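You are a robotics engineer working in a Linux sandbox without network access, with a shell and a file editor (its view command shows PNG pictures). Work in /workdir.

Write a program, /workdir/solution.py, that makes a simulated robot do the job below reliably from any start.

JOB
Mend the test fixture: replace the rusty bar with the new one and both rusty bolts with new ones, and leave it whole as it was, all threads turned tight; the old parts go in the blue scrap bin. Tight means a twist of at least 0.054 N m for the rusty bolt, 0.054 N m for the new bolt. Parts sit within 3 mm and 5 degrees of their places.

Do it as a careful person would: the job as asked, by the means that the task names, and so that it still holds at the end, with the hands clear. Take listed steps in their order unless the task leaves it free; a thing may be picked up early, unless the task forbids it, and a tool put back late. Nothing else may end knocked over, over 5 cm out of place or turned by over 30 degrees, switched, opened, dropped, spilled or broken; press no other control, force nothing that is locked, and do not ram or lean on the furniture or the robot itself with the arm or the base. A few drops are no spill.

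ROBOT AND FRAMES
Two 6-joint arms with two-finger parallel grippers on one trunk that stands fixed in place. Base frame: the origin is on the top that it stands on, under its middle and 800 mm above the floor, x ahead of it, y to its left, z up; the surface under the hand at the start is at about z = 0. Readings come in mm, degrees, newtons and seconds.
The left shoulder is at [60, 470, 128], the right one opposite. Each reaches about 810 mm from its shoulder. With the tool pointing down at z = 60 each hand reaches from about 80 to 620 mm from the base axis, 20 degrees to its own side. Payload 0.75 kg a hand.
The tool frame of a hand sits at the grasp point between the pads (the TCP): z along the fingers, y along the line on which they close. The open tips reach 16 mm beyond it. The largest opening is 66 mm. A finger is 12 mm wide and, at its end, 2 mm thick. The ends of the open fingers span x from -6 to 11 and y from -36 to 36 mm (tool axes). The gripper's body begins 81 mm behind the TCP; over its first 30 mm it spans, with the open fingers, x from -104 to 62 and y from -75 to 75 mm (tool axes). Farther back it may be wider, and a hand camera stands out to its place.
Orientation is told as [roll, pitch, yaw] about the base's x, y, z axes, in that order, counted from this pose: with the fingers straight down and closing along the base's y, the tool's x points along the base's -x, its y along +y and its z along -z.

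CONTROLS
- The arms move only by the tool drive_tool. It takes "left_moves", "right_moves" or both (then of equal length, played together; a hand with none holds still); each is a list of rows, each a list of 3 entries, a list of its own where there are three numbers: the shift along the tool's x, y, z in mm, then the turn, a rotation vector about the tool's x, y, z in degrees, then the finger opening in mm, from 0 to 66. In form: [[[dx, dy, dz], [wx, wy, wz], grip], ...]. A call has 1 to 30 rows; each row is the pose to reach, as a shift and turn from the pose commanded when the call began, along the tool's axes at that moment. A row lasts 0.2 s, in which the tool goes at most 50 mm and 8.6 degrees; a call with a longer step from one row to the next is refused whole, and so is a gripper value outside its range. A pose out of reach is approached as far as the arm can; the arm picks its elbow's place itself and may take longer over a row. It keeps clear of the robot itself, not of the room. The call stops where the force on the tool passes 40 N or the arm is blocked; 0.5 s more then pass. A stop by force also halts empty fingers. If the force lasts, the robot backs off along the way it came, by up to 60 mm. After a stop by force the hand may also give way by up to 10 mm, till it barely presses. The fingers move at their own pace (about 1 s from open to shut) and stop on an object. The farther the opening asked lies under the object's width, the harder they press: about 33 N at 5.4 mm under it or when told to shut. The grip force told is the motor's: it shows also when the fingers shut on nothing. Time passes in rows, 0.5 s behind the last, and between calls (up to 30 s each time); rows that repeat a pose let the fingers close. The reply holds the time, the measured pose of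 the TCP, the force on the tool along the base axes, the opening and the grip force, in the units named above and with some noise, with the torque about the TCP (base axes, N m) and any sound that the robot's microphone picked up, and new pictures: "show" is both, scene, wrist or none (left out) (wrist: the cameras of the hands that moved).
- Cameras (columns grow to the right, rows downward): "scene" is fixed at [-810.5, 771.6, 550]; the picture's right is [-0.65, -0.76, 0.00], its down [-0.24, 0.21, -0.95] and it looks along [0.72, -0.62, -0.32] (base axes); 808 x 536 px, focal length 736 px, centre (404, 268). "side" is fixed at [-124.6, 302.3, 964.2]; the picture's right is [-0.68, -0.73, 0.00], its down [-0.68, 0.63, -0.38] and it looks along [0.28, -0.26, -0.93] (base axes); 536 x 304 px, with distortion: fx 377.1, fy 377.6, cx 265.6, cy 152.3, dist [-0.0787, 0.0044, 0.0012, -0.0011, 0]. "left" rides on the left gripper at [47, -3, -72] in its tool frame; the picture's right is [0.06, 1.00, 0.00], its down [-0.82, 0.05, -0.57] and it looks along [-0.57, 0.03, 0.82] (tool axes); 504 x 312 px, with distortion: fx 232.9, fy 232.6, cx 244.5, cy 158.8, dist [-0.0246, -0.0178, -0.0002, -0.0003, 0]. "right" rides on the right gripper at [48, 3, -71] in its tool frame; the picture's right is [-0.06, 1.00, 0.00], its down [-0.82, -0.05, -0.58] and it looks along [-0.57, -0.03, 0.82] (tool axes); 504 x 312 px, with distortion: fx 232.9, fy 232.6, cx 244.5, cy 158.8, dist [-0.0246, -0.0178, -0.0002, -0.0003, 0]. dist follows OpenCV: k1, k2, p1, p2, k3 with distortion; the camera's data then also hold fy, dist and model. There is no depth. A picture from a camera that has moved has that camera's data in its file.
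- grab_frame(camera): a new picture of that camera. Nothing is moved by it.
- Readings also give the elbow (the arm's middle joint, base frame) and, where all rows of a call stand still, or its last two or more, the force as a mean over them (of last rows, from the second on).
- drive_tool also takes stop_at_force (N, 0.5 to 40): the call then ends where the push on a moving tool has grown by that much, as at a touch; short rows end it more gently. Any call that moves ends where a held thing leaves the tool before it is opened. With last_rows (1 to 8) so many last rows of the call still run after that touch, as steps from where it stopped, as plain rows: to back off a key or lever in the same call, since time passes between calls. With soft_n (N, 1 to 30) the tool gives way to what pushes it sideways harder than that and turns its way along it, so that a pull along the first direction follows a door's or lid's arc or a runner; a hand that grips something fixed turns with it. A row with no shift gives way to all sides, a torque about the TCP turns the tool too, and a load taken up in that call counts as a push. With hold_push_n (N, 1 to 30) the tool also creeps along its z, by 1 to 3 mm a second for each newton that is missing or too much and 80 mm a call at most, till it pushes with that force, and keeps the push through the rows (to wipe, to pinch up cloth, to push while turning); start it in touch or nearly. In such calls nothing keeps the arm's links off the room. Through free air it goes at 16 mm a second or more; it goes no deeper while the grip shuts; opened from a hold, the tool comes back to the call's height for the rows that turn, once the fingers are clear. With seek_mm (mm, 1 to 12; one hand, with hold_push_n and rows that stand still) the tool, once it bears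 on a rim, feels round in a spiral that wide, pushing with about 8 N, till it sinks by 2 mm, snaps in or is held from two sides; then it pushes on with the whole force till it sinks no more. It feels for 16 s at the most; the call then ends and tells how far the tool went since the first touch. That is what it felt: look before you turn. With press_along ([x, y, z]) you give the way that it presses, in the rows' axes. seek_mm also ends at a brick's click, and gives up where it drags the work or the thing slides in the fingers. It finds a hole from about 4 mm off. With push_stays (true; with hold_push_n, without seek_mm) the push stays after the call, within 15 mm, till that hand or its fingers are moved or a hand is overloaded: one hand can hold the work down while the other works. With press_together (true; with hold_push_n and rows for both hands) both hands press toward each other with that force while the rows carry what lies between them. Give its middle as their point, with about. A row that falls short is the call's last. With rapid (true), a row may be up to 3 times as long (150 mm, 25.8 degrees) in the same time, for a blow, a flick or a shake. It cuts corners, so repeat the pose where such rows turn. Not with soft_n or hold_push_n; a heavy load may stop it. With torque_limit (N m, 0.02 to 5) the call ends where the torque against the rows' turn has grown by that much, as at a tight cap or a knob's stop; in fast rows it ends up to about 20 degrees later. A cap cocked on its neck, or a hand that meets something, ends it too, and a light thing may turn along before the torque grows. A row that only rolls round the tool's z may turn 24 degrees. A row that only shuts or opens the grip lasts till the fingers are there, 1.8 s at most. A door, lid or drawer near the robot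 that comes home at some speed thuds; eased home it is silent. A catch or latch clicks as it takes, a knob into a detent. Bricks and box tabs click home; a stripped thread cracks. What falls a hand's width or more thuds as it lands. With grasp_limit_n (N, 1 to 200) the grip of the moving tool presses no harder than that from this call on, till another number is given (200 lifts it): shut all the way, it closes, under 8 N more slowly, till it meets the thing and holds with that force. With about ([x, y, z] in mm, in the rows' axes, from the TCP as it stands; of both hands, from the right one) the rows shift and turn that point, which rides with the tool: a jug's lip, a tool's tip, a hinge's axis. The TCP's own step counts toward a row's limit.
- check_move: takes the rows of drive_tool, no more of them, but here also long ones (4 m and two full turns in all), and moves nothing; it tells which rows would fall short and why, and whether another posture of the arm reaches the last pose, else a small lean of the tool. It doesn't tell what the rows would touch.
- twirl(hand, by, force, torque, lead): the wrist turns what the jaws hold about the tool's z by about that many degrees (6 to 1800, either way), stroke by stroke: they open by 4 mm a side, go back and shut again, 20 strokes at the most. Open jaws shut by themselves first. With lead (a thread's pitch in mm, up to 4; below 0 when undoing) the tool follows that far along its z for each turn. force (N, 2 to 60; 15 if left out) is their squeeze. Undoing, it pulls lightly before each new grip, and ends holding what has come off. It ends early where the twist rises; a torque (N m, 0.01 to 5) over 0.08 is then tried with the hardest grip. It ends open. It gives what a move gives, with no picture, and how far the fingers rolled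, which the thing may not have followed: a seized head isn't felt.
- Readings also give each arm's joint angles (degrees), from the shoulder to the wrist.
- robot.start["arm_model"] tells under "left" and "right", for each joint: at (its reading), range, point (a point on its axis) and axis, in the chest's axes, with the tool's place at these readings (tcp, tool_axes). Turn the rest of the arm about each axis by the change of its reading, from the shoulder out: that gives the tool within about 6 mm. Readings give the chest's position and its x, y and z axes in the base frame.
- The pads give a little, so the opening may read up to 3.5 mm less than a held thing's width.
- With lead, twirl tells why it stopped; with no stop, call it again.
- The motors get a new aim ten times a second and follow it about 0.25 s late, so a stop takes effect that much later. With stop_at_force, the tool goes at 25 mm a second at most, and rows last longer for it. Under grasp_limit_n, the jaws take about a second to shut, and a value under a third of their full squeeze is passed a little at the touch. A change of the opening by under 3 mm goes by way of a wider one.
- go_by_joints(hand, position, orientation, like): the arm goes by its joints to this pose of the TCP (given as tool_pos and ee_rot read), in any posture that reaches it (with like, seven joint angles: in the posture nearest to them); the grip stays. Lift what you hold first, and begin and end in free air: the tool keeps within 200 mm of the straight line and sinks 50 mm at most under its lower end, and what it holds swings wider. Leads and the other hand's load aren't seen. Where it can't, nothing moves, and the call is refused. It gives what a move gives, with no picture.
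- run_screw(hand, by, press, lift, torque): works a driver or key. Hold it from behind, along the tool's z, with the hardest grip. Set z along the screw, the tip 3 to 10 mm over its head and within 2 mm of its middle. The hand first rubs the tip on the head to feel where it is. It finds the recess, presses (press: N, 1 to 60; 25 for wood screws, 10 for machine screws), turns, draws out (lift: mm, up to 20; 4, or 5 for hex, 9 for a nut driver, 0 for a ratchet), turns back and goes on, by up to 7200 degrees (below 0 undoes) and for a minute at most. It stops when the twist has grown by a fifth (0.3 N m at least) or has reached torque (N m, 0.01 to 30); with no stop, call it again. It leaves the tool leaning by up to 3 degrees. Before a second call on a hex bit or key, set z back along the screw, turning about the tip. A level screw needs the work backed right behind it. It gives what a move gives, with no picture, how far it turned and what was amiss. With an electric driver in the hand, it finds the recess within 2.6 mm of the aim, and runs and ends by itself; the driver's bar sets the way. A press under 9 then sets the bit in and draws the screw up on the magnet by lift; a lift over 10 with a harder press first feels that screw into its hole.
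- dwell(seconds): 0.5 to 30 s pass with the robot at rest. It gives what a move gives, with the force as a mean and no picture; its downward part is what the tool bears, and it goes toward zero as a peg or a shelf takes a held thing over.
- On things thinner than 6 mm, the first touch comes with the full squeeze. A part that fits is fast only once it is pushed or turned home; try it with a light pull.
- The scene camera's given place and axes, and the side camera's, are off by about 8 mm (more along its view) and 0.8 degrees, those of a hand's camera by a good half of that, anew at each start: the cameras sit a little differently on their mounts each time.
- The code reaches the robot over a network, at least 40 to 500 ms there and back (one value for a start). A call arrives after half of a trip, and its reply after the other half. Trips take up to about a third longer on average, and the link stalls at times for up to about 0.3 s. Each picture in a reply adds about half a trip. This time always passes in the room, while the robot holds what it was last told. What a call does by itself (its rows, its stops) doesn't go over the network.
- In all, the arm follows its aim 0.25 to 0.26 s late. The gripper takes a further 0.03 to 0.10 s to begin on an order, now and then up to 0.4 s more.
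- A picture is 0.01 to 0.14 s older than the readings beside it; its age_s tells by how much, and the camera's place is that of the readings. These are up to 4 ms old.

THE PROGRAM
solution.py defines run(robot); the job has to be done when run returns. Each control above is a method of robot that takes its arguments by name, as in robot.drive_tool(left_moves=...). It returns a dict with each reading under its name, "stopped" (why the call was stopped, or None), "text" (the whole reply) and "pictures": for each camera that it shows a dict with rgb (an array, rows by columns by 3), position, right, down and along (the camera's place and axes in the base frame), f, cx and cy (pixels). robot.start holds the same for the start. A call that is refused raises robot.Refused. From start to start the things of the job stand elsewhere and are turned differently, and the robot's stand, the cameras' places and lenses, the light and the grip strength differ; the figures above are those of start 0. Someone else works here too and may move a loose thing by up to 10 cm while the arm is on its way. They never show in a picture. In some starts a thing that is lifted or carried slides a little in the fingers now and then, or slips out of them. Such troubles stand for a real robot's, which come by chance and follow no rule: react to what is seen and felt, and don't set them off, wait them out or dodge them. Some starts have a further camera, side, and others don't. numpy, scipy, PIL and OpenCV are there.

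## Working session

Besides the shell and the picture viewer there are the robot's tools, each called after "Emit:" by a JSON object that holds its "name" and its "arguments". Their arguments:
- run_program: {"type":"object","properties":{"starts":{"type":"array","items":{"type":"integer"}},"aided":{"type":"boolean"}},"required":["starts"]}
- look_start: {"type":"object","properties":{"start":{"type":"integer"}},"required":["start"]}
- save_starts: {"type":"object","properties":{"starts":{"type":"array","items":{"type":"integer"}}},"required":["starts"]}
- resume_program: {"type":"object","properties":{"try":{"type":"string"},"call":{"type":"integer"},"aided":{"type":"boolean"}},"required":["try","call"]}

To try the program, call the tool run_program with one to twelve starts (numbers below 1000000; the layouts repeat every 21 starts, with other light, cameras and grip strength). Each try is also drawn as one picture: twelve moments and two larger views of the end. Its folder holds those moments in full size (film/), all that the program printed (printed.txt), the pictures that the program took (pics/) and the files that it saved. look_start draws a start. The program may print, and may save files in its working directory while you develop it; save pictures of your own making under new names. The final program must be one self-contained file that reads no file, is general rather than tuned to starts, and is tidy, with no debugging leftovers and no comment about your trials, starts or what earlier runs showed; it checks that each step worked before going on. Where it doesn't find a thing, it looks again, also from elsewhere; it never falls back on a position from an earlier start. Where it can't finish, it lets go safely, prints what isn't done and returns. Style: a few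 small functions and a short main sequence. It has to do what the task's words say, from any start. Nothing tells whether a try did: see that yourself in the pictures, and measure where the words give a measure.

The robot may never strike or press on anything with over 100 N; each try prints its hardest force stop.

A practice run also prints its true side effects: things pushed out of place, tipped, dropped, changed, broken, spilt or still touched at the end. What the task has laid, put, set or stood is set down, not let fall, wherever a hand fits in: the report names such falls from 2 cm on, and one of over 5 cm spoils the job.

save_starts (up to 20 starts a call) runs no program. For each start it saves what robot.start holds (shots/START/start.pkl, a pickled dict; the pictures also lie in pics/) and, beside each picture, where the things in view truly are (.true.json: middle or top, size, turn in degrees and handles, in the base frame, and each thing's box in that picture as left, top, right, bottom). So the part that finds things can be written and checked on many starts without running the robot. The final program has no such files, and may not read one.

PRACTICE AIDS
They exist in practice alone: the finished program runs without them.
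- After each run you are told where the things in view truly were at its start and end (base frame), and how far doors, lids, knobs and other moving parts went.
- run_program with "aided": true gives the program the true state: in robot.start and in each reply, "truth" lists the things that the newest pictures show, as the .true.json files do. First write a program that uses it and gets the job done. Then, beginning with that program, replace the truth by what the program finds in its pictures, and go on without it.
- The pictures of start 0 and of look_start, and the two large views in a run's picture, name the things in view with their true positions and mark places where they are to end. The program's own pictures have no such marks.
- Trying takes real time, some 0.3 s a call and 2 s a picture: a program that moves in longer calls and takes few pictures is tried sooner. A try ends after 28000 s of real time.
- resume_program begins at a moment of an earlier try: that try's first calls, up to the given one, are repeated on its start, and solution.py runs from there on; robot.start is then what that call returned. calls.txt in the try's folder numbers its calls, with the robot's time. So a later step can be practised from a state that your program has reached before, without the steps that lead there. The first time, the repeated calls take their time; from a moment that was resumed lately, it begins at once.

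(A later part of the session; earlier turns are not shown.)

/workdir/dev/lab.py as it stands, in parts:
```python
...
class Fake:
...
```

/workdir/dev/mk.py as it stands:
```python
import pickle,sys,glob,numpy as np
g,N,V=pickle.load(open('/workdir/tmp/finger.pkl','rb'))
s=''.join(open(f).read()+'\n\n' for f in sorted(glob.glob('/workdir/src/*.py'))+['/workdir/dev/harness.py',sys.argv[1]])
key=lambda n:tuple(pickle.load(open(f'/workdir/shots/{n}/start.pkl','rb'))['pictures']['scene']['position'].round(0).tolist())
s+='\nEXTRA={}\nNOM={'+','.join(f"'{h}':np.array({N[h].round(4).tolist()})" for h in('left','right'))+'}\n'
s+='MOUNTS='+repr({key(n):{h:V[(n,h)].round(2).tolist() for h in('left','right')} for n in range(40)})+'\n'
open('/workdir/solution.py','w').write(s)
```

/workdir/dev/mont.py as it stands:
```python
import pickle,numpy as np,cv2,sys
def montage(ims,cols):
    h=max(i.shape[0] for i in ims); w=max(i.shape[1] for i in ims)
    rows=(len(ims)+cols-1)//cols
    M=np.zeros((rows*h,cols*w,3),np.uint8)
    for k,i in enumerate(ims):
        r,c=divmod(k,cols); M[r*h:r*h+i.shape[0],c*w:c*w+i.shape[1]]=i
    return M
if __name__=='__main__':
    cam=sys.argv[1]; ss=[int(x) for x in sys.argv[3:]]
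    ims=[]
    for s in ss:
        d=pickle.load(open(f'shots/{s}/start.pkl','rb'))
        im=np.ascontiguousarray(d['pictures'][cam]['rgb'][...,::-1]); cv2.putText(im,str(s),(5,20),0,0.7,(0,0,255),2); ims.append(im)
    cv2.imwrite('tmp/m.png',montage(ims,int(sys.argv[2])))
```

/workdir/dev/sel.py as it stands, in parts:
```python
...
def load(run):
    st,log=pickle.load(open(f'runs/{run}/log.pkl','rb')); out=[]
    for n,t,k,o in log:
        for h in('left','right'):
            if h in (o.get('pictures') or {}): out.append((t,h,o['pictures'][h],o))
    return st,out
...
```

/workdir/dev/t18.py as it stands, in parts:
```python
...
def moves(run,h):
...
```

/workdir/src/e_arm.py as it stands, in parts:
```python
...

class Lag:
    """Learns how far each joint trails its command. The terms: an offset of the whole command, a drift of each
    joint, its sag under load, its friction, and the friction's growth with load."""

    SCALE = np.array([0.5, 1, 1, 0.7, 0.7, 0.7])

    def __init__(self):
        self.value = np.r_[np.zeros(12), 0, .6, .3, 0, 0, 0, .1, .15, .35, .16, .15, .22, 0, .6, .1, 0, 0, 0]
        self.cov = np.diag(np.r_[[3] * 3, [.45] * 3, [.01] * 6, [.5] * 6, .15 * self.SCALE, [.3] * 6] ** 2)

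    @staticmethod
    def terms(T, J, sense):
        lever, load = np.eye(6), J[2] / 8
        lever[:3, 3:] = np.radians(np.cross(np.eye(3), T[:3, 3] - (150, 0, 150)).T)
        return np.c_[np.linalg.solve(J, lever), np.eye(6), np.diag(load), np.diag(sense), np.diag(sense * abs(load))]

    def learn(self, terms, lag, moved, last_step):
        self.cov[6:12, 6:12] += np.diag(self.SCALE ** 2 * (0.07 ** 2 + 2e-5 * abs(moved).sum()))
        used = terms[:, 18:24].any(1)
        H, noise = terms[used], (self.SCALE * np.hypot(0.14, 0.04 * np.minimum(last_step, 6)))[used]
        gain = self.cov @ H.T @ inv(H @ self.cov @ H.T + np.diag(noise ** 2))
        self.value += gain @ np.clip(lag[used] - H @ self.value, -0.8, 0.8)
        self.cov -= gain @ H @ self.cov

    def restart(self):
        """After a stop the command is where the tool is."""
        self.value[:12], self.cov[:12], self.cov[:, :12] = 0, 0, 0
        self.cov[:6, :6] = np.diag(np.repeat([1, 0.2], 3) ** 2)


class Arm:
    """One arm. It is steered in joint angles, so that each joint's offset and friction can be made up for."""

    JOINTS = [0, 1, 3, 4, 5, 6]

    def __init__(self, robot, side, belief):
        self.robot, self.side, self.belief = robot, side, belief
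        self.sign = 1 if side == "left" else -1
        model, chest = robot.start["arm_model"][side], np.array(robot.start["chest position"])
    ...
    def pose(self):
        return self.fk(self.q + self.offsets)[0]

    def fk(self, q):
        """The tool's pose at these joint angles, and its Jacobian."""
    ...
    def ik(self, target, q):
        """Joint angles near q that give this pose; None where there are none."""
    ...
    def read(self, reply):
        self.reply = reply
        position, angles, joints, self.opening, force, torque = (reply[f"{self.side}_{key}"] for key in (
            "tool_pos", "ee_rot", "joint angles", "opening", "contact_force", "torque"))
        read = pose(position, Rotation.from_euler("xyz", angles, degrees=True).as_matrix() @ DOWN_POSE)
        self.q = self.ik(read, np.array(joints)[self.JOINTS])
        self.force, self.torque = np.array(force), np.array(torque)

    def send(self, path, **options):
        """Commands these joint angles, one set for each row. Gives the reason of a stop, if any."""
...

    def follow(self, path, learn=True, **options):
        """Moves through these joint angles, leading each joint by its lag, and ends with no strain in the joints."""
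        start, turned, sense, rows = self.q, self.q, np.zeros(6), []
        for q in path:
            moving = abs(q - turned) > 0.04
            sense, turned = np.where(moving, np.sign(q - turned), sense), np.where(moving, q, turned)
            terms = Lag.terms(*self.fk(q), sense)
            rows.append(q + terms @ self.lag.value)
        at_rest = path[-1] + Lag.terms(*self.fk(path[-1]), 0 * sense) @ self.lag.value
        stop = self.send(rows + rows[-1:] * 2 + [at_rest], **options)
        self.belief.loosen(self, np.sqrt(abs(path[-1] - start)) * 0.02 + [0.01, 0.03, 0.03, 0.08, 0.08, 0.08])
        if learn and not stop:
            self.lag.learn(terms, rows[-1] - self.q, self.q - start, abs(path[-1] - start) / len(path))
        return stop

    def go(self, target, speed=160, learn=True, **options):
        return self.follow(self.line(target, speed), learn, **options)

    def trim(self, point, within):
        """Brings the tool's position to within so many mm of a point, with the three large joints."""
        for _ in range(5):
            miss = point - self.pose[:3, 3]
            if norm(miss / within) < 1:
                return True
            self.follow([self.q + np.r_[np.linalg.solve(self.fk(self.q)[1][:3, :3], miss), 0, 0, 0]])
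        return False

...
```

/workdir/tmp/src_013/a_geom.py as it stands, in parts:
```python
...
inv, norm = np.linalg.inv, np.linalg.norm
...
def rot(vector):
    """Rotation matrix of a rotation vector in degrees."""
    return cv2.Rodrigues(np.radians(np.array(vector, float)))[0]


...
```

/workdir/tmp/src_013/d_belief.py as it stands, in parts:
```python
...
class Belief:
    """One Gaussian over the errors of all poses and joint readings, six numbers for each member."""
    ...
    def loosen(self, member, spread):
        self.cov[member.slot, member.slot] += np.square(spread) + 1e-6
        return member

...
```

Emit:
{"name": "run_program", "arguments": {"starts": [1,2,3,4], "aided": true}}

```text
start 1: the program ran to its end; ended at 94 s after 61 calls; force stops 0; side effects: none; picture: runs/014_start1/film.png
truly, at the start (base frame, mm): new bar middle [43.0, 230.0, 21.0], turned -67.0 degrees; new bolt middle [218.0, 219.0, 20.0], turned 158.0 degrees; new bolt middle [197.0, 131.0, 20.0], turned -139.0 degrees; rusty bar middle [120.0, 30.0, 63.0], turned -90.0 degrees; rusty bolt middle [120.0, 58.0, 63.0], turned -90.0 degrees; rusty bolt middle [120.0, 2.0, 63.0], turned -90.0 degrees; blue scrap bin top [169.0, -165.0, 3.0], turned -73.0 degrees; fixture leaflet middle [368.0, 180.0, 133.0], turned -91.0 degrees; parts bin middle [432.0, -111.0, 38.0], turned -92.0 degrees; test fixture middle [120.0, 30.0, 27.0], turned -90.0 degrees; blue scrap bin middle [168.0, -165.0, 38.0], turned -73.0 degrees; vise release button middle [516.0, 27.0, 48.0], slid to -0.0 (shut 0.0, open 6.0); long bolt middle [555.0, 124.0, 89.0], turned -90.0 degrees; vise handle middle [564.0, -86.0, 47.0], turned to 0.0 degrees (shut 0.0, open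 360.0); vise jaw middle [564.0, 96.0, 33.0], slid to 61.6 (shut 0.0, open 97.0); short bolt middle [390.0, 692.0, 70.0], turned -82.0 degrees
truly, at the end (base frame, mm): new bar middle [43.0, 230.0, 21.0], turned -67.0 degrees; new bolt middle [218.0, 219.0, 20.0], turned 158.0 degrees; new bolt middle [197.0, 131.0, 20.0], turned -139.0 degrees; rusty bar middle [120.0, 30.0, 63.0], turned -90.0 degrees; rusty bolt middle [120.0, 58.0, 63.0], turned -90.0 degrees; rusty bolt middle [120.0, 2.0, 63.0], turned -90.0 degrees; blue scrap bin top [169.0, -165.0, 3.0], turned -73.0 degrees; test fixture middle [120.0, 30.0, 27.0], turned -90.0 degrees; fixture leaflet middle [368.0, 180.0, 133.0], turned -91.0 degrees; spares board middle [73.0, 242.0, 12.0], turned -67.0 degrees; blue scrap bin middle [168.0, -165.0, 38.0], turned -73.0 degrees; parts bin middle [432.0, -111.0, 38.0], turned -92.0 degrees; vise release button middle [516.0, 27.0, 48.0], slid to -0.0 (shut 0.0, open 6.0); long bolt middle [555.0, 124.0, 89.0], turned -90.0 degrees; vise jaw middle [564.0, 96.0, 33.0], slid to 61.6 (shut 0.0, open 97.0); test block middle [563.0, 141.0, 43.0], turned -90.0 degrees
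truly, parts that move: vise release button slides from 0 (shut) to 6 (open) mm: -0 at the start, -0 to -0 on the way, -0 at the end; vise handle turns from 0 (shut) to 360 (open) degrees: 0 at the start, 0 to 0 on the way, 0 at the end; vise jaw slides from 0 (shut) to 97 (open) mm: 61.6 at the start, 61.6 to 61.6 on the way, 61.6 at the end; sash bolt slides from 0 (shut) to 22 (open) mm: -0 at the start, -0 to -0 on the way, -0 at the end

start 2: the program ran to its end; ended at 105 s after 63 calls; force stops 0; side effects: none; picture: runs/014_start2/film.png
truly, at the start (base frame, mm): new bar middle [84.0, 161.0, 21.0], turned -178.0 degrees; new bolt middle [214.0, 214.0, 20.0], turned -151.0 degrees; new bolt middle [224.0, -138.0, 20.0], turned 163.0 degrees; rusty bar middle [120.0, -70.0, 63.0], turned -90.0 degrees; rusty bolt middle [120.0, -42.0, 63.0], turned -90.0 degrees; rusty bolt middle [120.0, -98.0, 63.0], turned -90.0 degrees; blue scrap bin top [57.0, -293.0, 3.0], turned -104.0 degrees; fixture leaflet middle [377.0, 142.0, 133.0], turned -94.0 degrees; long bolt middle [555.0, 24.0, 89.0], turned -90.0 degrees; vise release button middle [515.0, -73.0, 48.0], slid to -0.0 (shut 0.0, open 6.0); test block middle [563.0, 41.0, 43.0], turned -90.0 degrees; vise jaw middle [564.0, -4.0, 33.0], slid to 61.6 (shut 0.0, open 97.0); spares board middle [130.0, 112.0, 12.0], turned -101.0 degrees; parts bin middle [432.0, -211.0, 38.0], turned -92.0 degrees; test fixture middle [120.0, -70.0, 27.0], turned -90.0 degrees; blue scrap bin middle [57.0, -293.0, 38.0], turned -104.0 degrees
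truly, at the end (base frame, mm): new bar middle [84.0, 161.0, 21.0], turned -178.0 degrees; new bolt middle [214.0, 214.0, 20.0], turned -151.0 degrees; new bolt middle [224.0, -138.0, 20.0], turned 163.0 degrees; rusty bar middle [120.0, -70.0, 63.0], turned -90.0 degrees; rusty bolt middle [120.0, -42.0, 63.0], turned -90.0 degrees; rusty bolt middle [120.0, -98.0, 63.0], turned -90.0 degrees; blue scrap bin top [57.0, -293.0, 3.0], turned -104.0 degrees; test fixture middle [120.0, -70.0, 27.0], turned -90.0 degrees; blue scrap bin middle [57.0, -293.0, 38.0], turned -104.0 degrees; parts bin middle [432.0, -211.0, 38.0], turned -92.0 degrees; spares board middle [130.0, 112.0, 12.0], turned -101.0 degrees; fixture leaflet middle [377.0, 142.0, 133.0], turned -94.0 degrees; vise release button middle [515.0, -73.0, 48.0], slid to -0.0 (shut 0.0, open 6.0); vise handle middle [564.0, -186.0, 47.0], turned to 0.0 degrees (shut 0.0, open 360.0); test block middle [245.0, 590.0, 34.0], turned -102.0 degrees; vise jaw middle [564.0, -4.0, 33.0], slid to 61.6 (shut 0.0, open 97.0)
truly, parts that move: vise release button slides from 0 (shut) to 6 (open) mm: -0 at the start, -0 to -0 on the way, -0 at the end; vise jaw slides from 0 (shut) to 97 (open) mm: 61.6 at the start, 61.6 to 61.6 on the way, 61.6 at the end; bench scale tare button slides from 0 (shut) to 2 (open) mm: -0 at the start, -0 to -0 on the way, -0 at the end; vise handle turns from 0 (shut) to 360 (open) degrees: 0 at the start, 0 to 0 on the way, 0 at the end

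start 3: the program ran to its end; ended at 97 s after 56 calls; force stops 0; side effects: none; picture: runs/014_start3/film.png
truly, at the start (base frame, mm): new bar middle [23.0, 158.0, 18.0], turned 123.0 degrees; new bolt middle [158.0, 40.0, 20.0], turned 27.0 degrees; new bolt middle [96.0, 141.0, 28.0], turned 178.0 degrees; rusty bar middle [120.0, -70.0, 63.0], turned -90.0 degrees; rusty bolt middle [120.0, -42.0, 63.0], turned -90.0 degrees; rusty bolt middle [120.0, -98.0, 63.0], turned -90.0 degrees; blue scrap bin top [49.0, -290.0, 3.0], turned -95.0 degrees; fixture leaflet middle [333.0, 180.0, 133.0], turned -84.0 degrees; test fixture middle [120.0, -70.0, 27.0], turned -90.0 degrees; spares board middle [100.0, 130.0, 12.0], turned -90.0 degrees; long bolt middle [555.0, 24.0, 89.0], turned -90.0 degrees; vise release button middle [515.0, -73.0, 48.0], slid to -0.0 (shut 0.0, open 6.0); test block middle [563.0, 41.0, 43.0], turned -90.0 degrees; vise jaw middle [564.0, -4.0, 33.0], slid to 61.6 (shut 0.0, open 97.0); parts bin middle [432.0, -211.0, 38.0], turned -92.0 degrees; blue scrap bin middle [49.0, -290.0, 38.0], turned -95.0 degrees
truly, at the end (base frame, mm): new bar middle [23.0, 158.0, 18.0], turned 123.0 degrees; new bolt middle [158.0, 40.0, 20.0], turned 27.0 degrees; new bolt middle [96.0, 141.0, 28.0], turned 178.0 degrees; rusty bar middle [120.0, -70.0, 63.0], turned -90.0 degrees; rusty bolt middle [120.0, -42.0, 63.0], turned -90.0 degrees; rusty bolt middle [120.0, -98.0, 63.0], turned -90.0 degrees; blue scrap bin top [49.0, -290.0, 3.0], turned -95.0 degrees; spares board middle [100.0, 130.0, 12.0], turned -90.0 degrees; fixture leaflet middle [333.0, 180.0, 133.0], turned -84.0 degrees; blue scrap bin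 middle [49.0, -290.0, 38.0], turned -95.0 degrees; test fixture middle [120.0, -70.0, 27.0], turned -90.0 degrees; parts bin middle [432.0, -211.0, 38.0], turned -92.0 degrees; test block middle [245.0, 590.0, 34.0], turned -102.0 degrees
truly, parts that move: vise release button slides from 0 (shut) to 6 (open) mm: -0 at the start, -0 to -0 on the way, -0 at the end; vise jaw slides from 0 (shut) to 97 (open) mm: 61.6 at the start, 61.6 to 61.6 on the way, 61.6 at the end

start 4: the program ran to its end; ended at 99 s after 61 calls; force stops 0; side effects: none; picture: runs/014_start4/film.png
truly, at the start (base frame, mm): new bar middle [152.0, 207.0, 18.0], turned -29.0 degrees; new bolt middle [58.0, 251.0, 20.0], turned -58.0 degrees; new bolt middle [128.0, 55.0, 20.0], turned -34.0 degrees; rusty bar middle [120.0, -70.0, 63.0], turned -90.0 degrees; rusty bolt middle [120.0, -42.0, 63.0], turned -90.0 degrees; rusty bolt middle [120.0, -98.0, 63.0], turned -90.0 degrees; blue scrap bin top [138.0, -263.0, 3.0], turned -114.0 degrees; fixture leaflet middle [350.0, 126.0, 133.0], turned -87.0 degrees; parts bin middle [432.0, -211.0, 38.0], turned -92.0 degrees; blue scrap bin middle [138.0, -262.0, 38.0], turned -114.0 degrees; spares board middle [100.0, 130.0, 12.0], turned -90.0 degrees; test fixture middle [120.0, -70.0, 27.0], turned -90.0 degrees; vise release button middle [515.0, -73.0, 48.0], slid to -0.0 (shut 0.0, open 6.0); vise handle middle [564.0, -186.0, 47.0], turned to 0.0 degrees (shut 0.0, open 360.0); test block middle [563.0, 41.0, 43.0], turned -90.0 degrees; vise jaw middle [564.0, -4.0, 33.0], slid to 61.6 (shut 0.0, open 97.0)
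truly, at the end (base frame, mm): new bar middle [152.0, 207.0, 18.0], turned -29.0 degrees; new bolt middle [58.0, 251.0, 20.0], turned -58.0 degrees; new bolt middle [128.0, 55.0, 20.0], turned -34.0 degrees; rusty bar middle [120.0, -70.0, 63.0], turned -90.0 degrees; rusty bolt middle [120.0, -42.0, 63.0], turned -90.0 degrees; rusty bolt middle [120.0, -98.0, 63.0], turned -90.0 degrees; blue scrap bin top [138.0, -263.0, 3.0], turned -114.0 degrees; spares board middle [100.0, 130.0, 12.0], turned -90.0 degrees; test fixture middle [120.0, -70.0, 27.0], turned -90.0 degrees; blue scrap bin middle [138.0, -262.0, 38.0], turned -114.0 degrees; fixture leaflet middle [350.0, 126.0, 133.0], turned -87.0 degrees; parts bin middle [432.0, -211.0, 38.0], turned -92.0 degrees; vise release button middle [515.0, -73.0, 48.0], slid to -0.0 (shut 0.0, open 6.0)
truly, parts that move: vise release button slides from 0 (shut) to 6 (open) mm: -0 at the start, -0 to -0 on the way, -0 at the end; vise handle turns from 0 (shut) to 360 (open) degrees: 0 at the start, 0 to 0 on the way, 0 at the end; vise jaw slides from 0 (shut) to 97 (open) mm: 61.6 at the start, 61.6 to 61.6 on the way, 61.6 at the end; bench scale tare button slides from 0 (shut) to 2 (open) mm: -0 at the start, -0 to -0 on the way, -0 at the end
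```

```bash
cd /workdir && ls runs | tail -4 && cat runs/014_start2/out.txt | cut -c1-170
```

```text
014_start1
014_start2
014_start3
014_start4
   6.5    2     go [-1.8  1.6  2.2 -1.2 -0.8 -0.2] F [ 0.  -0.5  1.9] Tz 0.0 op 65.9
   8.6    4     go [ 0.7  2.6  2.7 -0.5 -0.3  0.1] F [-0.8  2.  -2. ] Tz -0.02 op 65.9
  10.6    6     go [-0.2 -2.1 -2.2  0.1 -0.1  0.3] F [-0.4 -0.9 -1.3] Tz 0.01 op 65.9
  27.2   17     go [ 0.4  0.4  3.7 -0.2 -0.2 -0.2] F [1.  3.8 2.7] Tz -0.04 op 66.0
  33.4   24     fit test fixture 0.70/328 moved [ 5.4 -8.  -0.5  0.5  1.   2.6] at [121.  -68.5   0. ] 89 0.0 ([120.0, -70.0, 27.0], -90.0, 0)
  33.4   24     fit rusty bar 0.46/117 moved [-5.8 -1.1 -0.2  0.1  0.1  1.1] at [120.5 -65.7  63. ] 89 0.0 ([120.0, -70.0, 63.0], -90.0, 0)
  37.1   26     go [-0.  -3.6 -0.6 -0.4 -0.1 -0. ] F [ 0.7 -1.1 -1.1] Tz -0.04 op 66.0
  37.1   27     fit test fixture 0.65/178 moved [ 0.4  2.1 -0.  -0.3 -0.5 -0. ] at [120.6 -71.8  -0. ] 91 0.0 ([120.0, -70.0, 27.0], -90.0, 0)
  37.1   27     fit rusty bar 0.57/79 moved [ 2.3  0.  -0.   0.   0.1 -0.3] at [120.4 -68.2  63. ] 91 0.0 ([120.0, -70.0, 63.0], -90.0, 0)
  43.4   29     go [-1.6  2.3  1.2  0.3 -0.1  0.3] F [-0.5 -0.8 -1.8] Tz 0.03 op 66.0
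  47.6   31     fit test fixture 0.76/288 moved [4.2 0.8 6.7 0.  0.3 1. ] at [120.6 -70.4  -0. ] 91 0.0 ([120.0, -70.0, 27.0], -90.0, 0)
  47.6   31     fit rusty bar 0.61/123 moved [ 2.  -0.1 -1.2 -0.1  0.  -0.2] at [120.3 -66.9  63. ] 91 0.0 ([120.0, -70.0, 63.0], -90.0, 0)
  47.6   31 plan new bar left 2 0
  64.0   41     trim 5 [-1.5 -1.   1. ] [ 0.7 -1.2  0.5]
  64.0   41 plan new bolt left -61 25
  73.9   45     go [-1.3  1.1 -3.7 -0.   0.2  0. ] F [ 1.2 -0.8 -2.7] Tz 0.01 op 65.9
  81.6   51     trim 4 [-1.5 -1.   1. ] [0.3 0.2 0.4]
  81.6   51 plan new bolt right 73 25
  86.9   52     go [-2.1  1.4 -1.7  0.2 -0.1  0.3] F [ 0.2  1.1 -0.3] Tz 0.01 op 65.9
 105.4   63     trim 5 [-1.5 -1.   1. ] [ 0.9 -0.2 -0.3]
```

```bash
cd /workdir/dev && grep -h trim ../runs/014_start*/out.txt; cat > t17.py <<'E'
from lab import *
run=sys.argv[1]; h=sys.argv[2]; st,L=pickle.load(open(f'/workdir/runs/{run}/log.pkl','rb'))
A=Arm(Fake(st),h,Belief()); C=A.fk(A.q)[0]
f=lambda v:' '.join(f'{x:5.2f}' for x in v)
for i,(name,tag,k,o) in enumerate(L):
    if name!='drive_tool' or h+'_moves' not in k: continue
    rows=k[h+'_moves']; q0=A.q.copy(); A.read(o); R=[C@pose(r[0],rot(r[1])) for r in rows]; C=R[-1]
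    if o['stopped']: C=A.fk(A.q)[0]; print('stop'); continue
    if not int(sys.argv[3])<=i<int(sys.argv[4]): continue
    rest=A.ik(R[-1],A.q); lead=A.ik(R[-2],A.q) if len(R)>1 else rest; J=[0,1,2,3,4]
    print(f'{i:3d} n{len(rows):2d}','dq',f((A.q-q0)[J]),' lag',f((lead-A.q)[J]),' rest',f((rest-A.q)[J]),np.array(o[h+'_tool_pos']))
E
python t17.py 014_start2 left 32 52;python t17.py 014_start2 right 55 66
```

```text
  57.3   39     trim 3 [-1.5 -1.   1. ] [ 0.2 -0.3 -0.1]
  69.6   47     trim 2 [-1.5 -1.   1. ] [-0.1  0.  -0.2]
  93.9   61     trim 5 [-1.5 -1.   1. ] [1.  0.4 1. ]
  64.0   41     trim 5 [-1.5 -1.   1. ] [ 0.7 -1.2  0.5]
  81.6   51     trim 4 [-1.5 -1.   1. ] [0.3 0.2 0.4]
 105.4   63     trim 5 [-1.5 -1.   1. ] [ 0.9 -0.2 -0.3]
  68.3   41     trim 5 [-1.5 -1.   1. ] [-0.4  2.1 -1.5]
  82.5   49     trim 2 [-1.5 -1.   1. ] [0.1 0.1 0.4]
  97.1   56     trim 1 [-1.5 -1.   1. ] [-0.2 -0.1  0.5]
  61.3   39     trim 3 [-1.5 -1.   1. ] [ 0.   0.1 -0.4]
  77.4   48     trim 1 [-1.5 -1.   1. ] [ 0.1 -0.   0.4]
  99.0   61     trim 5 [-1.5 -1.   1. ] [-0.1  0.3 -0.2]
 33 n 5 dq -6.50  0.04  1.53  0.24 -1.68  lag -0.41  0.84 -0.31  0.75  0.02  rest -0.31  0.39 -0.66  0.59  0.25 [ 75.4 170.7 143.8]
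 34 n 6 dq  0.22  4.41  7.76 -0.08 -12.58  lag -0.27  1.17 -0.18  0.57 -0.10  rest -0.35  0.70 -0.52  0.70  0.14 [ 74.5 171.2  83.4]
 36 n 4 dq -0.18  0.21  0.11 -0.01 -0.02  lag -0.52  0.77 -0.12  0.72  0.31  rest -0.45  0.26 -0.46  0.72  0.31 [ 75.4 172.   81.8]
 37 n 4 dq  0.00  0.02 -0.00  0.00 -0.12  lag -0.58 -0.33 -0.09  0.71  0.41  rest -0.49  0.17 -0.43  0.71  0.41 [ 75.4 171.6  81.7]
 38 n 4 dq -0.15 -0.02 -0.04  0.01 -0.14  lag -0.49 -0.48  0.05  0.71  0.43  rest -0.39  0.05 -0.29  0.71  0.43 [ 76.2 170.9  82. ]
 39 n 4 dq -0.10 -0.22  0.03  0.00 -0.01  lag -0.28 -0.45  0.18  0.71  0.30  rest -0.28  0.11 -0.17  0.71  0.30 [ 76.7 170.9  83. ]
 40 n 4 dq -0.00 -0.01  0.03  0.00 -0.02  lag -0.19 -0.48  0.24  0.72  0.31  rest -0.28  0.09 -0.10  0.72  0.31 [ 76.7 171.   82.9]
 41 n 5 dq -0.12 -4.50 -7.50 -0.01 12.20  lag -0.33 -0.48 -0.86  0.66  0.65  rest -0.33  0.09 -0.52  0.66  0.40 [ 77.4 170.4 142.4]
 42 n15 dq -34.25 -38.37 31.22  4.23 -17.71  lag -0.22  0.54 -0.14  0.26 -0.01  rest -0.11  0.98 -0.51  0.12  0.27 [172.9 303.6 140.8]
 44 n 5 dq  2.95 14.65 -7.39 -1.10 -6.90  lag -0.07  1.17 -1.61 -0.09  0.61  rest -0.18  0.65 -1.24  0.04  0.90 [200.5 252.3 140.2]
 45 n 5 dq -0.36  5.58  7.73  1.24 -13.36  lag  0.06  1.06 -0.38 -0.16  0.42  rest  0.17  0.53 -0.81 -0.32  0.68 [201.3 253.1  86.4]
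 47 n 4 dq -0.44  0.51 -0.07 -0.03  0.37  lag -0.04  0.76 -0.63 -0.06  0.23  rest  0.05  0.23 -0.63 -0.06  0.23 [202.3 255.1  84. ]
 48 n 4 dq  0.24 -0.33 -0.49 -0.31  0.40  lag -0.08  0.08 -0.77  0.22  0.20  rest -0.17  0.60 -0.34  0.22  0.20 [202.9 253.3  87.8]
 49 n 4 dq -0.08  0.43  0.25 -0.28  0.40  lag -0.13  0.99 -0.30  0.20  0.19  rest -0.06  0.48 -0.69  0.20  0.19 [201.8 256.3  83.8]
 50 n 4 dq  0.03  0.27 -0.63 -0.05  0.36  lag  0.10  0.89 -0.74 -0.03  0.23  rest  0.03  0.39 -0.37 -0.03  0.23 [203.1 254.3  85.8]
 51 n 5 dq  0.63 -5.98 -7.89 -1.57 13.90  lag -0.59  0.46 -1.50  0.50  0.91  rest -0.67  0.96 -1.14  0.62  0.65 [201.7 254.6 142.2]
 55 n 5 dq  5.18 11.53 -10.02 -2.47 -2.71  lag -0.05  0.62 -0.60  0.24 -0.46  rest -0.29 -0.02 -0.05  0.34 -0.33 [ 213.7 -185.4  152.6]
 56 n 5 dq -0.11  5.68  7.20  2.55 -12.87  lag -0.37  0.18  0.52  0.42 -0.07  rest -0.16 -0.45  0.02  0.36  0.10 [ 215.  -183.7   94.6]
 58 n 4 dq -0.23  0.56 -0.63  0.28 -0.08  lag -0.25  0.31 -0.40  0.00  0.08  rest -0.03 -0.32  0.11  0.00  0.08 [ 217.7 -180.9   95.3]
 59 n 4 dq -0.04 -0.37  0.17  0.03  0.11  lag -0.04 -0.63  0.63  0.25 -0.12  rest -0.04 -0.00  0.15  0.25 -0.12 [ 217.2 -181.9   96.3]
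 60 n 4 dq -0.09  0.54  0.15  0.39  0.01  lag  0.03  0.21  0.52 -0.11 -0.02  rest  0.03 -0.38  0.03 -0.11 -0.02 [ 216.4 -182.7   92.5]
 61 n 4 dq -0.15 -0.51  0.03 -0.10 -0.05  lag  0.05 -0.52  0.01  0.38  0.05  rest  0.05  0.06  0.01  0.38  0.05 [ 217.5 -183.    95.3]
 62 n 4 dq -0.02  0.34  0.06  0.17 -0.17  lag  0.32  0.37 -0.02  0.11  0.16  rest  0.11 -0.18 -0.02  0.11  0.16 [ 217.4 -182.9   93.3]
```

```bash
cd /workdir/dev && cat > t19.py <<'E'
from t18 import *
if not os.path.exists('../tmp/moves.pkl'):
    data=[(r,h,moves(r,h)) for r in ['013_start0','012_start0']+[f'014_start{i}' for i in(1,2,3,4)] for h in('left','right')]; pickle.dump(data,open('../tmp/moves.pkl','wb'))
data=pickle.load(open('../tmp/moves.pkl','rb'))
for r,h,D in data:
    for d in D:
        if d['stop']: continue
        small=abs(d['dq']).max()<2.5
        s=np.where((abs(d['dq'])>.06)&(small|(d['sense']==0)),np.sign(d['dq']),d['sense']); d['m']=(s!=0)&(abs(d['dq'])>.04); d['H']=Lag.terms(d['T'],d['J'],s); d['H']=np.c_[d['H'],np.diag(s)]
def run(P,show_=False):
    tw,rw,sag,fa,fb,r0,rv,q0,rip,Lr,s0,s3=np.exp(P); E=[];W=[];Es=[]; sc=np.array([s0,1,1,s3,s3,s3])
    for r,h,D in data:
        x=np.r_[Lag().value,np.zeros(6)]
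        C=np.diag(np.r_[[tw*2]*3,[tw*.3]*3,[.01]*6,[sag]*6,fa*sc,[fb]*6,rip*sc]**2)
        for d in D:
            if d['stop']: x[:12]=0; C[:12]=0; C[:,:12]=0; C[:6,:6]=np.diag(np.r_[[1]*3,[.2]*3]**2); continue
            if d['i']>400 or (d['i'] in(210,) and r[:3]=='013') or 'wrench' in d['tag']: continue
            H=d['H']; m=d['m']
            C[6:12,6:12]+=np.diag((rw**2*abs(d['dq']).sum()/50+q0**2)*sc**2)
            k=np.r_[np.ones(30),np.exp(-abs(d['dq'])/Lr)]; x=x*k; C=C*k*k[:,None]; C[30:,30:]+=np.diag((1-k[30:]**2)*(rip*sc)**2)
            e=(d['lag']-H@x); R=((r0**2+(rv*np.minimum(d['v'],6)/5)**2)*sc**2)
            S=H[m]@C@H[m].T+np.diag(R[m]); n=m.sum(); W.append(np.log(np.linalg.det(S))+(n+5)*np.log(1+e[m]@np.linalg.solve(S,e[m])/5)); K=C@H[m].T@inv(S); x=x+K@np.clip(e[m],-.8,.8); C=C-K@H[m]@C
            if d['v'].max()<3: (Es if abs(d['dq']).max()<1 else E).append(np.r_[np.where(m,e,np.nan),d['J'][:3]@(e*m)])
        if show_>1 and len(D)>20: print(r,h,'sag',x[12:18],'a',x[18:24],'b',x[24:30])
    if show_:
        for E in(E,Es): E=np.array(E); print(len(E),'rms',np.sqrt(np.nanmean(E**2,0)),'med',np.nanmedian(abs(E),axis=0))
    return np.sum(W)
from scipy.optimize import minimize
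P=np.log([1.5,.03,.5,.15,.3,.14,.2,.07,.001,2,.5,.7]); print(run(P,1))
P[8]=np.log(.1); r=minimize(run,P,method='L-BFGS-B',options=dict(maxiter=25,eps=1e-3)); print('tw,rw,sag,fa,fb,r0,rv,q0,rip,Lr,s0,s3',np.exp(r.x).round(3).tolist(),run(r.x,2))
E
time python t19.py
```

```text
47 rms [0.17 0.24 0.18 0.24 0.18 0.36 0.73 0.85 1.98] med [0.1  0.11 0.1  0.13 0.13 0.17 0.4  0.42 0.77]
86 rms [0.14 0.26 0.25 0.3  0.27 0.33 0.81 1.19 1.73] med [0.08 0.11 0.1  0.22 0.19 0.25 0.36 0.51 0.54]
-2648.47056592411
013_start0 left sag [ 0.    1.1   0.82  0.07  0.18 -0.  ] a [0.13 0.11 0.38 0.2  0.21 0.22] b [ 0.   0.6  0.1  0.  -0.   0. ]
013_start0 right sag [ 0.    0.67  0.24  0.01 -0.01 -0.  ] a [0.09 0.17 0.36 0.15 0.15 0.14] b [ 0.   0.6  0.1 -0.   0.   0. ]
012_start0 right sag [ 0.    0.38  0.04 -0.01 -0.05  0.  ] a [0.14 0.16 0.34 0.16 0.17 0.42] b [ 0.   0.6  0.1 -0.  -0.   0. ]
014_start1 left sag [ 0.    0.93  0.63 -0.08  0.08 -0.  ] a [0.09 0.1  0.36 0.14 0.17 0.11] b [ 0.   0.6  0.1 -0.   0.   0. ]
014_start1 right sag [ 0.    1.11  0.72 -0.03  0.12  0.  ] a [0.12 0.14 0.37 0.11 0.08 0.14] b [ 0.   0.6  0.1 -0.  -0.  -0. ]
014_start2 left sag [0.   0.81 0.36 0.03 0.35 0.  ] a [0.08 0.12 0.33 0.12 0.15 0.12] b [ 0.   0.6  0.1 -0.  -0.  -0. ]
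014_start3 left sag [0.   0.69 0.27 0.   0.1  0.  ] a [0.05 0.09 0.4  0.14 0.12 0.05] b [ 0.   0.6  0.1  0.  -0.  -0. ]
014_start4 left sag [0.   0.74 0.4  0.13 0.02 0.  ] a [0.09 0.07 0.33 0.08 0.15 0.1 ] b [ 0.   0.6  0.1 -0.   0.  -0. ]
47 rms [0.15 0.22 0.18 0.23 0.17 0.35 0.7  0.82 1.91] med [0.08 0.09 0.1  0.13 0.1  0.21 0.41 0.51 0.59]
86 rms [0.13 0.27 0.25 0.28 0.25 0.31 0.71 1.13 1.75] med [0.05 0.09 0.1  0.18 0.19 0.22 0.34 0.49 0.47]
tw,rw,sag,fa,fb,r0,rv,q0,rip,Lr,s0,s3 [1.926, 0.015, 0.375, 0.062, 0.005, 0.129, 0.09, 0.021, 0.081, 20.039, 0.829, 1.188] -2997.277744832162
real	0m13.545s
user	0m15.775s
sys	0m0.132s
```

```bash
cd /workdir && python - <<'E'
s=open('src/e_arm.py').read()
a=s.index('class Lag:'); b=s.index('class Arm:')
s=s[:a]+'''class Lag:
    """Learns how far each joint trails its command: by an offset of the whole command, by a drift of its own,
    by its sag under load, and by its friction."""

    def __init__(self):
        self.value = np.r_[np.zeros(12), 0, 0.8, 0.45, 0, 0.1, 0, np.ones(6)]
        self.cov = np.diag(np.repeat([3.8, 0.6, 0.01, 0.35, 0.25], [3, 3, 6, 6, 6]) ** 2)

    @staticmethod
    def terms(T, J, sense):
        lever, load = np.eye(6), J[2] / 8
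        lever[:3, 3:] = np.radians(np.cross(np.eye(3), T[:3, 3] - (150, 0, 150)).T)
        friction = [0.09, 0.11, 0.35, 0.13, 0.14, 0.15] + abs(load) * [0, 0.58, 0.1, 0, 0, 0]
        return np.c_[np.linalg.solve(J, lever), np.eye(6), np.diag(load), np.diag(sense * friction)]

    def learn(self, T, J, sense, lag, moved, pace):
        self.cov[6:12, 6:12] += np.eye(6) * (0.03 ** 2 + 1e-5 * abs(moved).sum())
        self.cov[18:, 18:] += np.diag(0.03 ** 2 + 2e-4 * abs(moved))
        used = sense != 0
        H, noise = self.terms(T, J, sense)[used], np.hypot(0.12, 0.02 * np.minimum(pace, 6))[used]
        gain = self.cov @ H.T @ inv(H @ self.cov @ H.T + np.diag(noise ** 2))
        self.value += gain @ np.clip(lag[used] - H @ self.value, -0.8, 0.8)
        self.value[18:] = np.clip(self.value[18:], 0.5, 2)
        self.cov -= gain @ H @ self.cov

    def restart(self):
        """After a stop the command is where the tool is."""
        self.value[:12], self.cov[:12], self.cov[:, :12] = 0, 0, 0
        self.cov[:6, :6] = np.diag(np.repeat([1, 0.2], 3) ** 2)


'''+s[b:]
a=s.index('    def follow(self'); b=s.index('    def go(self')
s=s[:a]+'''    def follow(self, path, learn=True, **options):
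        """Moves through these joint angles, leading each joint by its lag, and ends with no strain in the joints."""
        start, turned, sense, rows = self.q, self.q, np.zeros(6), []
        for q in path:
            moving = abs(q - turned) > 0.04
            sense, turned = np.where(moving, np.sign(q - turned), sense), np.where(moving, q, turned)
            rows.append(np.where(sense, q + Lag.terms(*self.fk(q), sense) @ self.lag.value, self.command))
        at_rest = np.where(sense, q + Lag.terms(*self.fk(q), 0 * sense) @ self.lag.value, self.command)
        stop = self.send(rows + rows[-1:] * 2 + [at_rest], **options)
        moved = self.q - start
        self.belief.loosen(self, np.sqrt(abs(moved)) * 0.02 + [0.01, 0.03, 0.03, 0.08, 0.08, 0.08])
        if learn and not stop:
            self.lag.learn(*self.fk(q), sense, rows[-1] - self.q, moved, abs(moved) / len(path))
        return stop

'''+s[b:]
s=s.replace("np.r_[np.linalg.solve(self.fk(self.q)[1][:3, :3], miss), 0, 0, 0]","np.r_[np.linalg.solve(self.fk(self.q)[1][:3, :3], 0.8 * miss), 0, 0, 0]")
open('src/e_arm.py','w').write(s)
E
python dev/mk.py dev/e9.py
```

```text
(no output)
```

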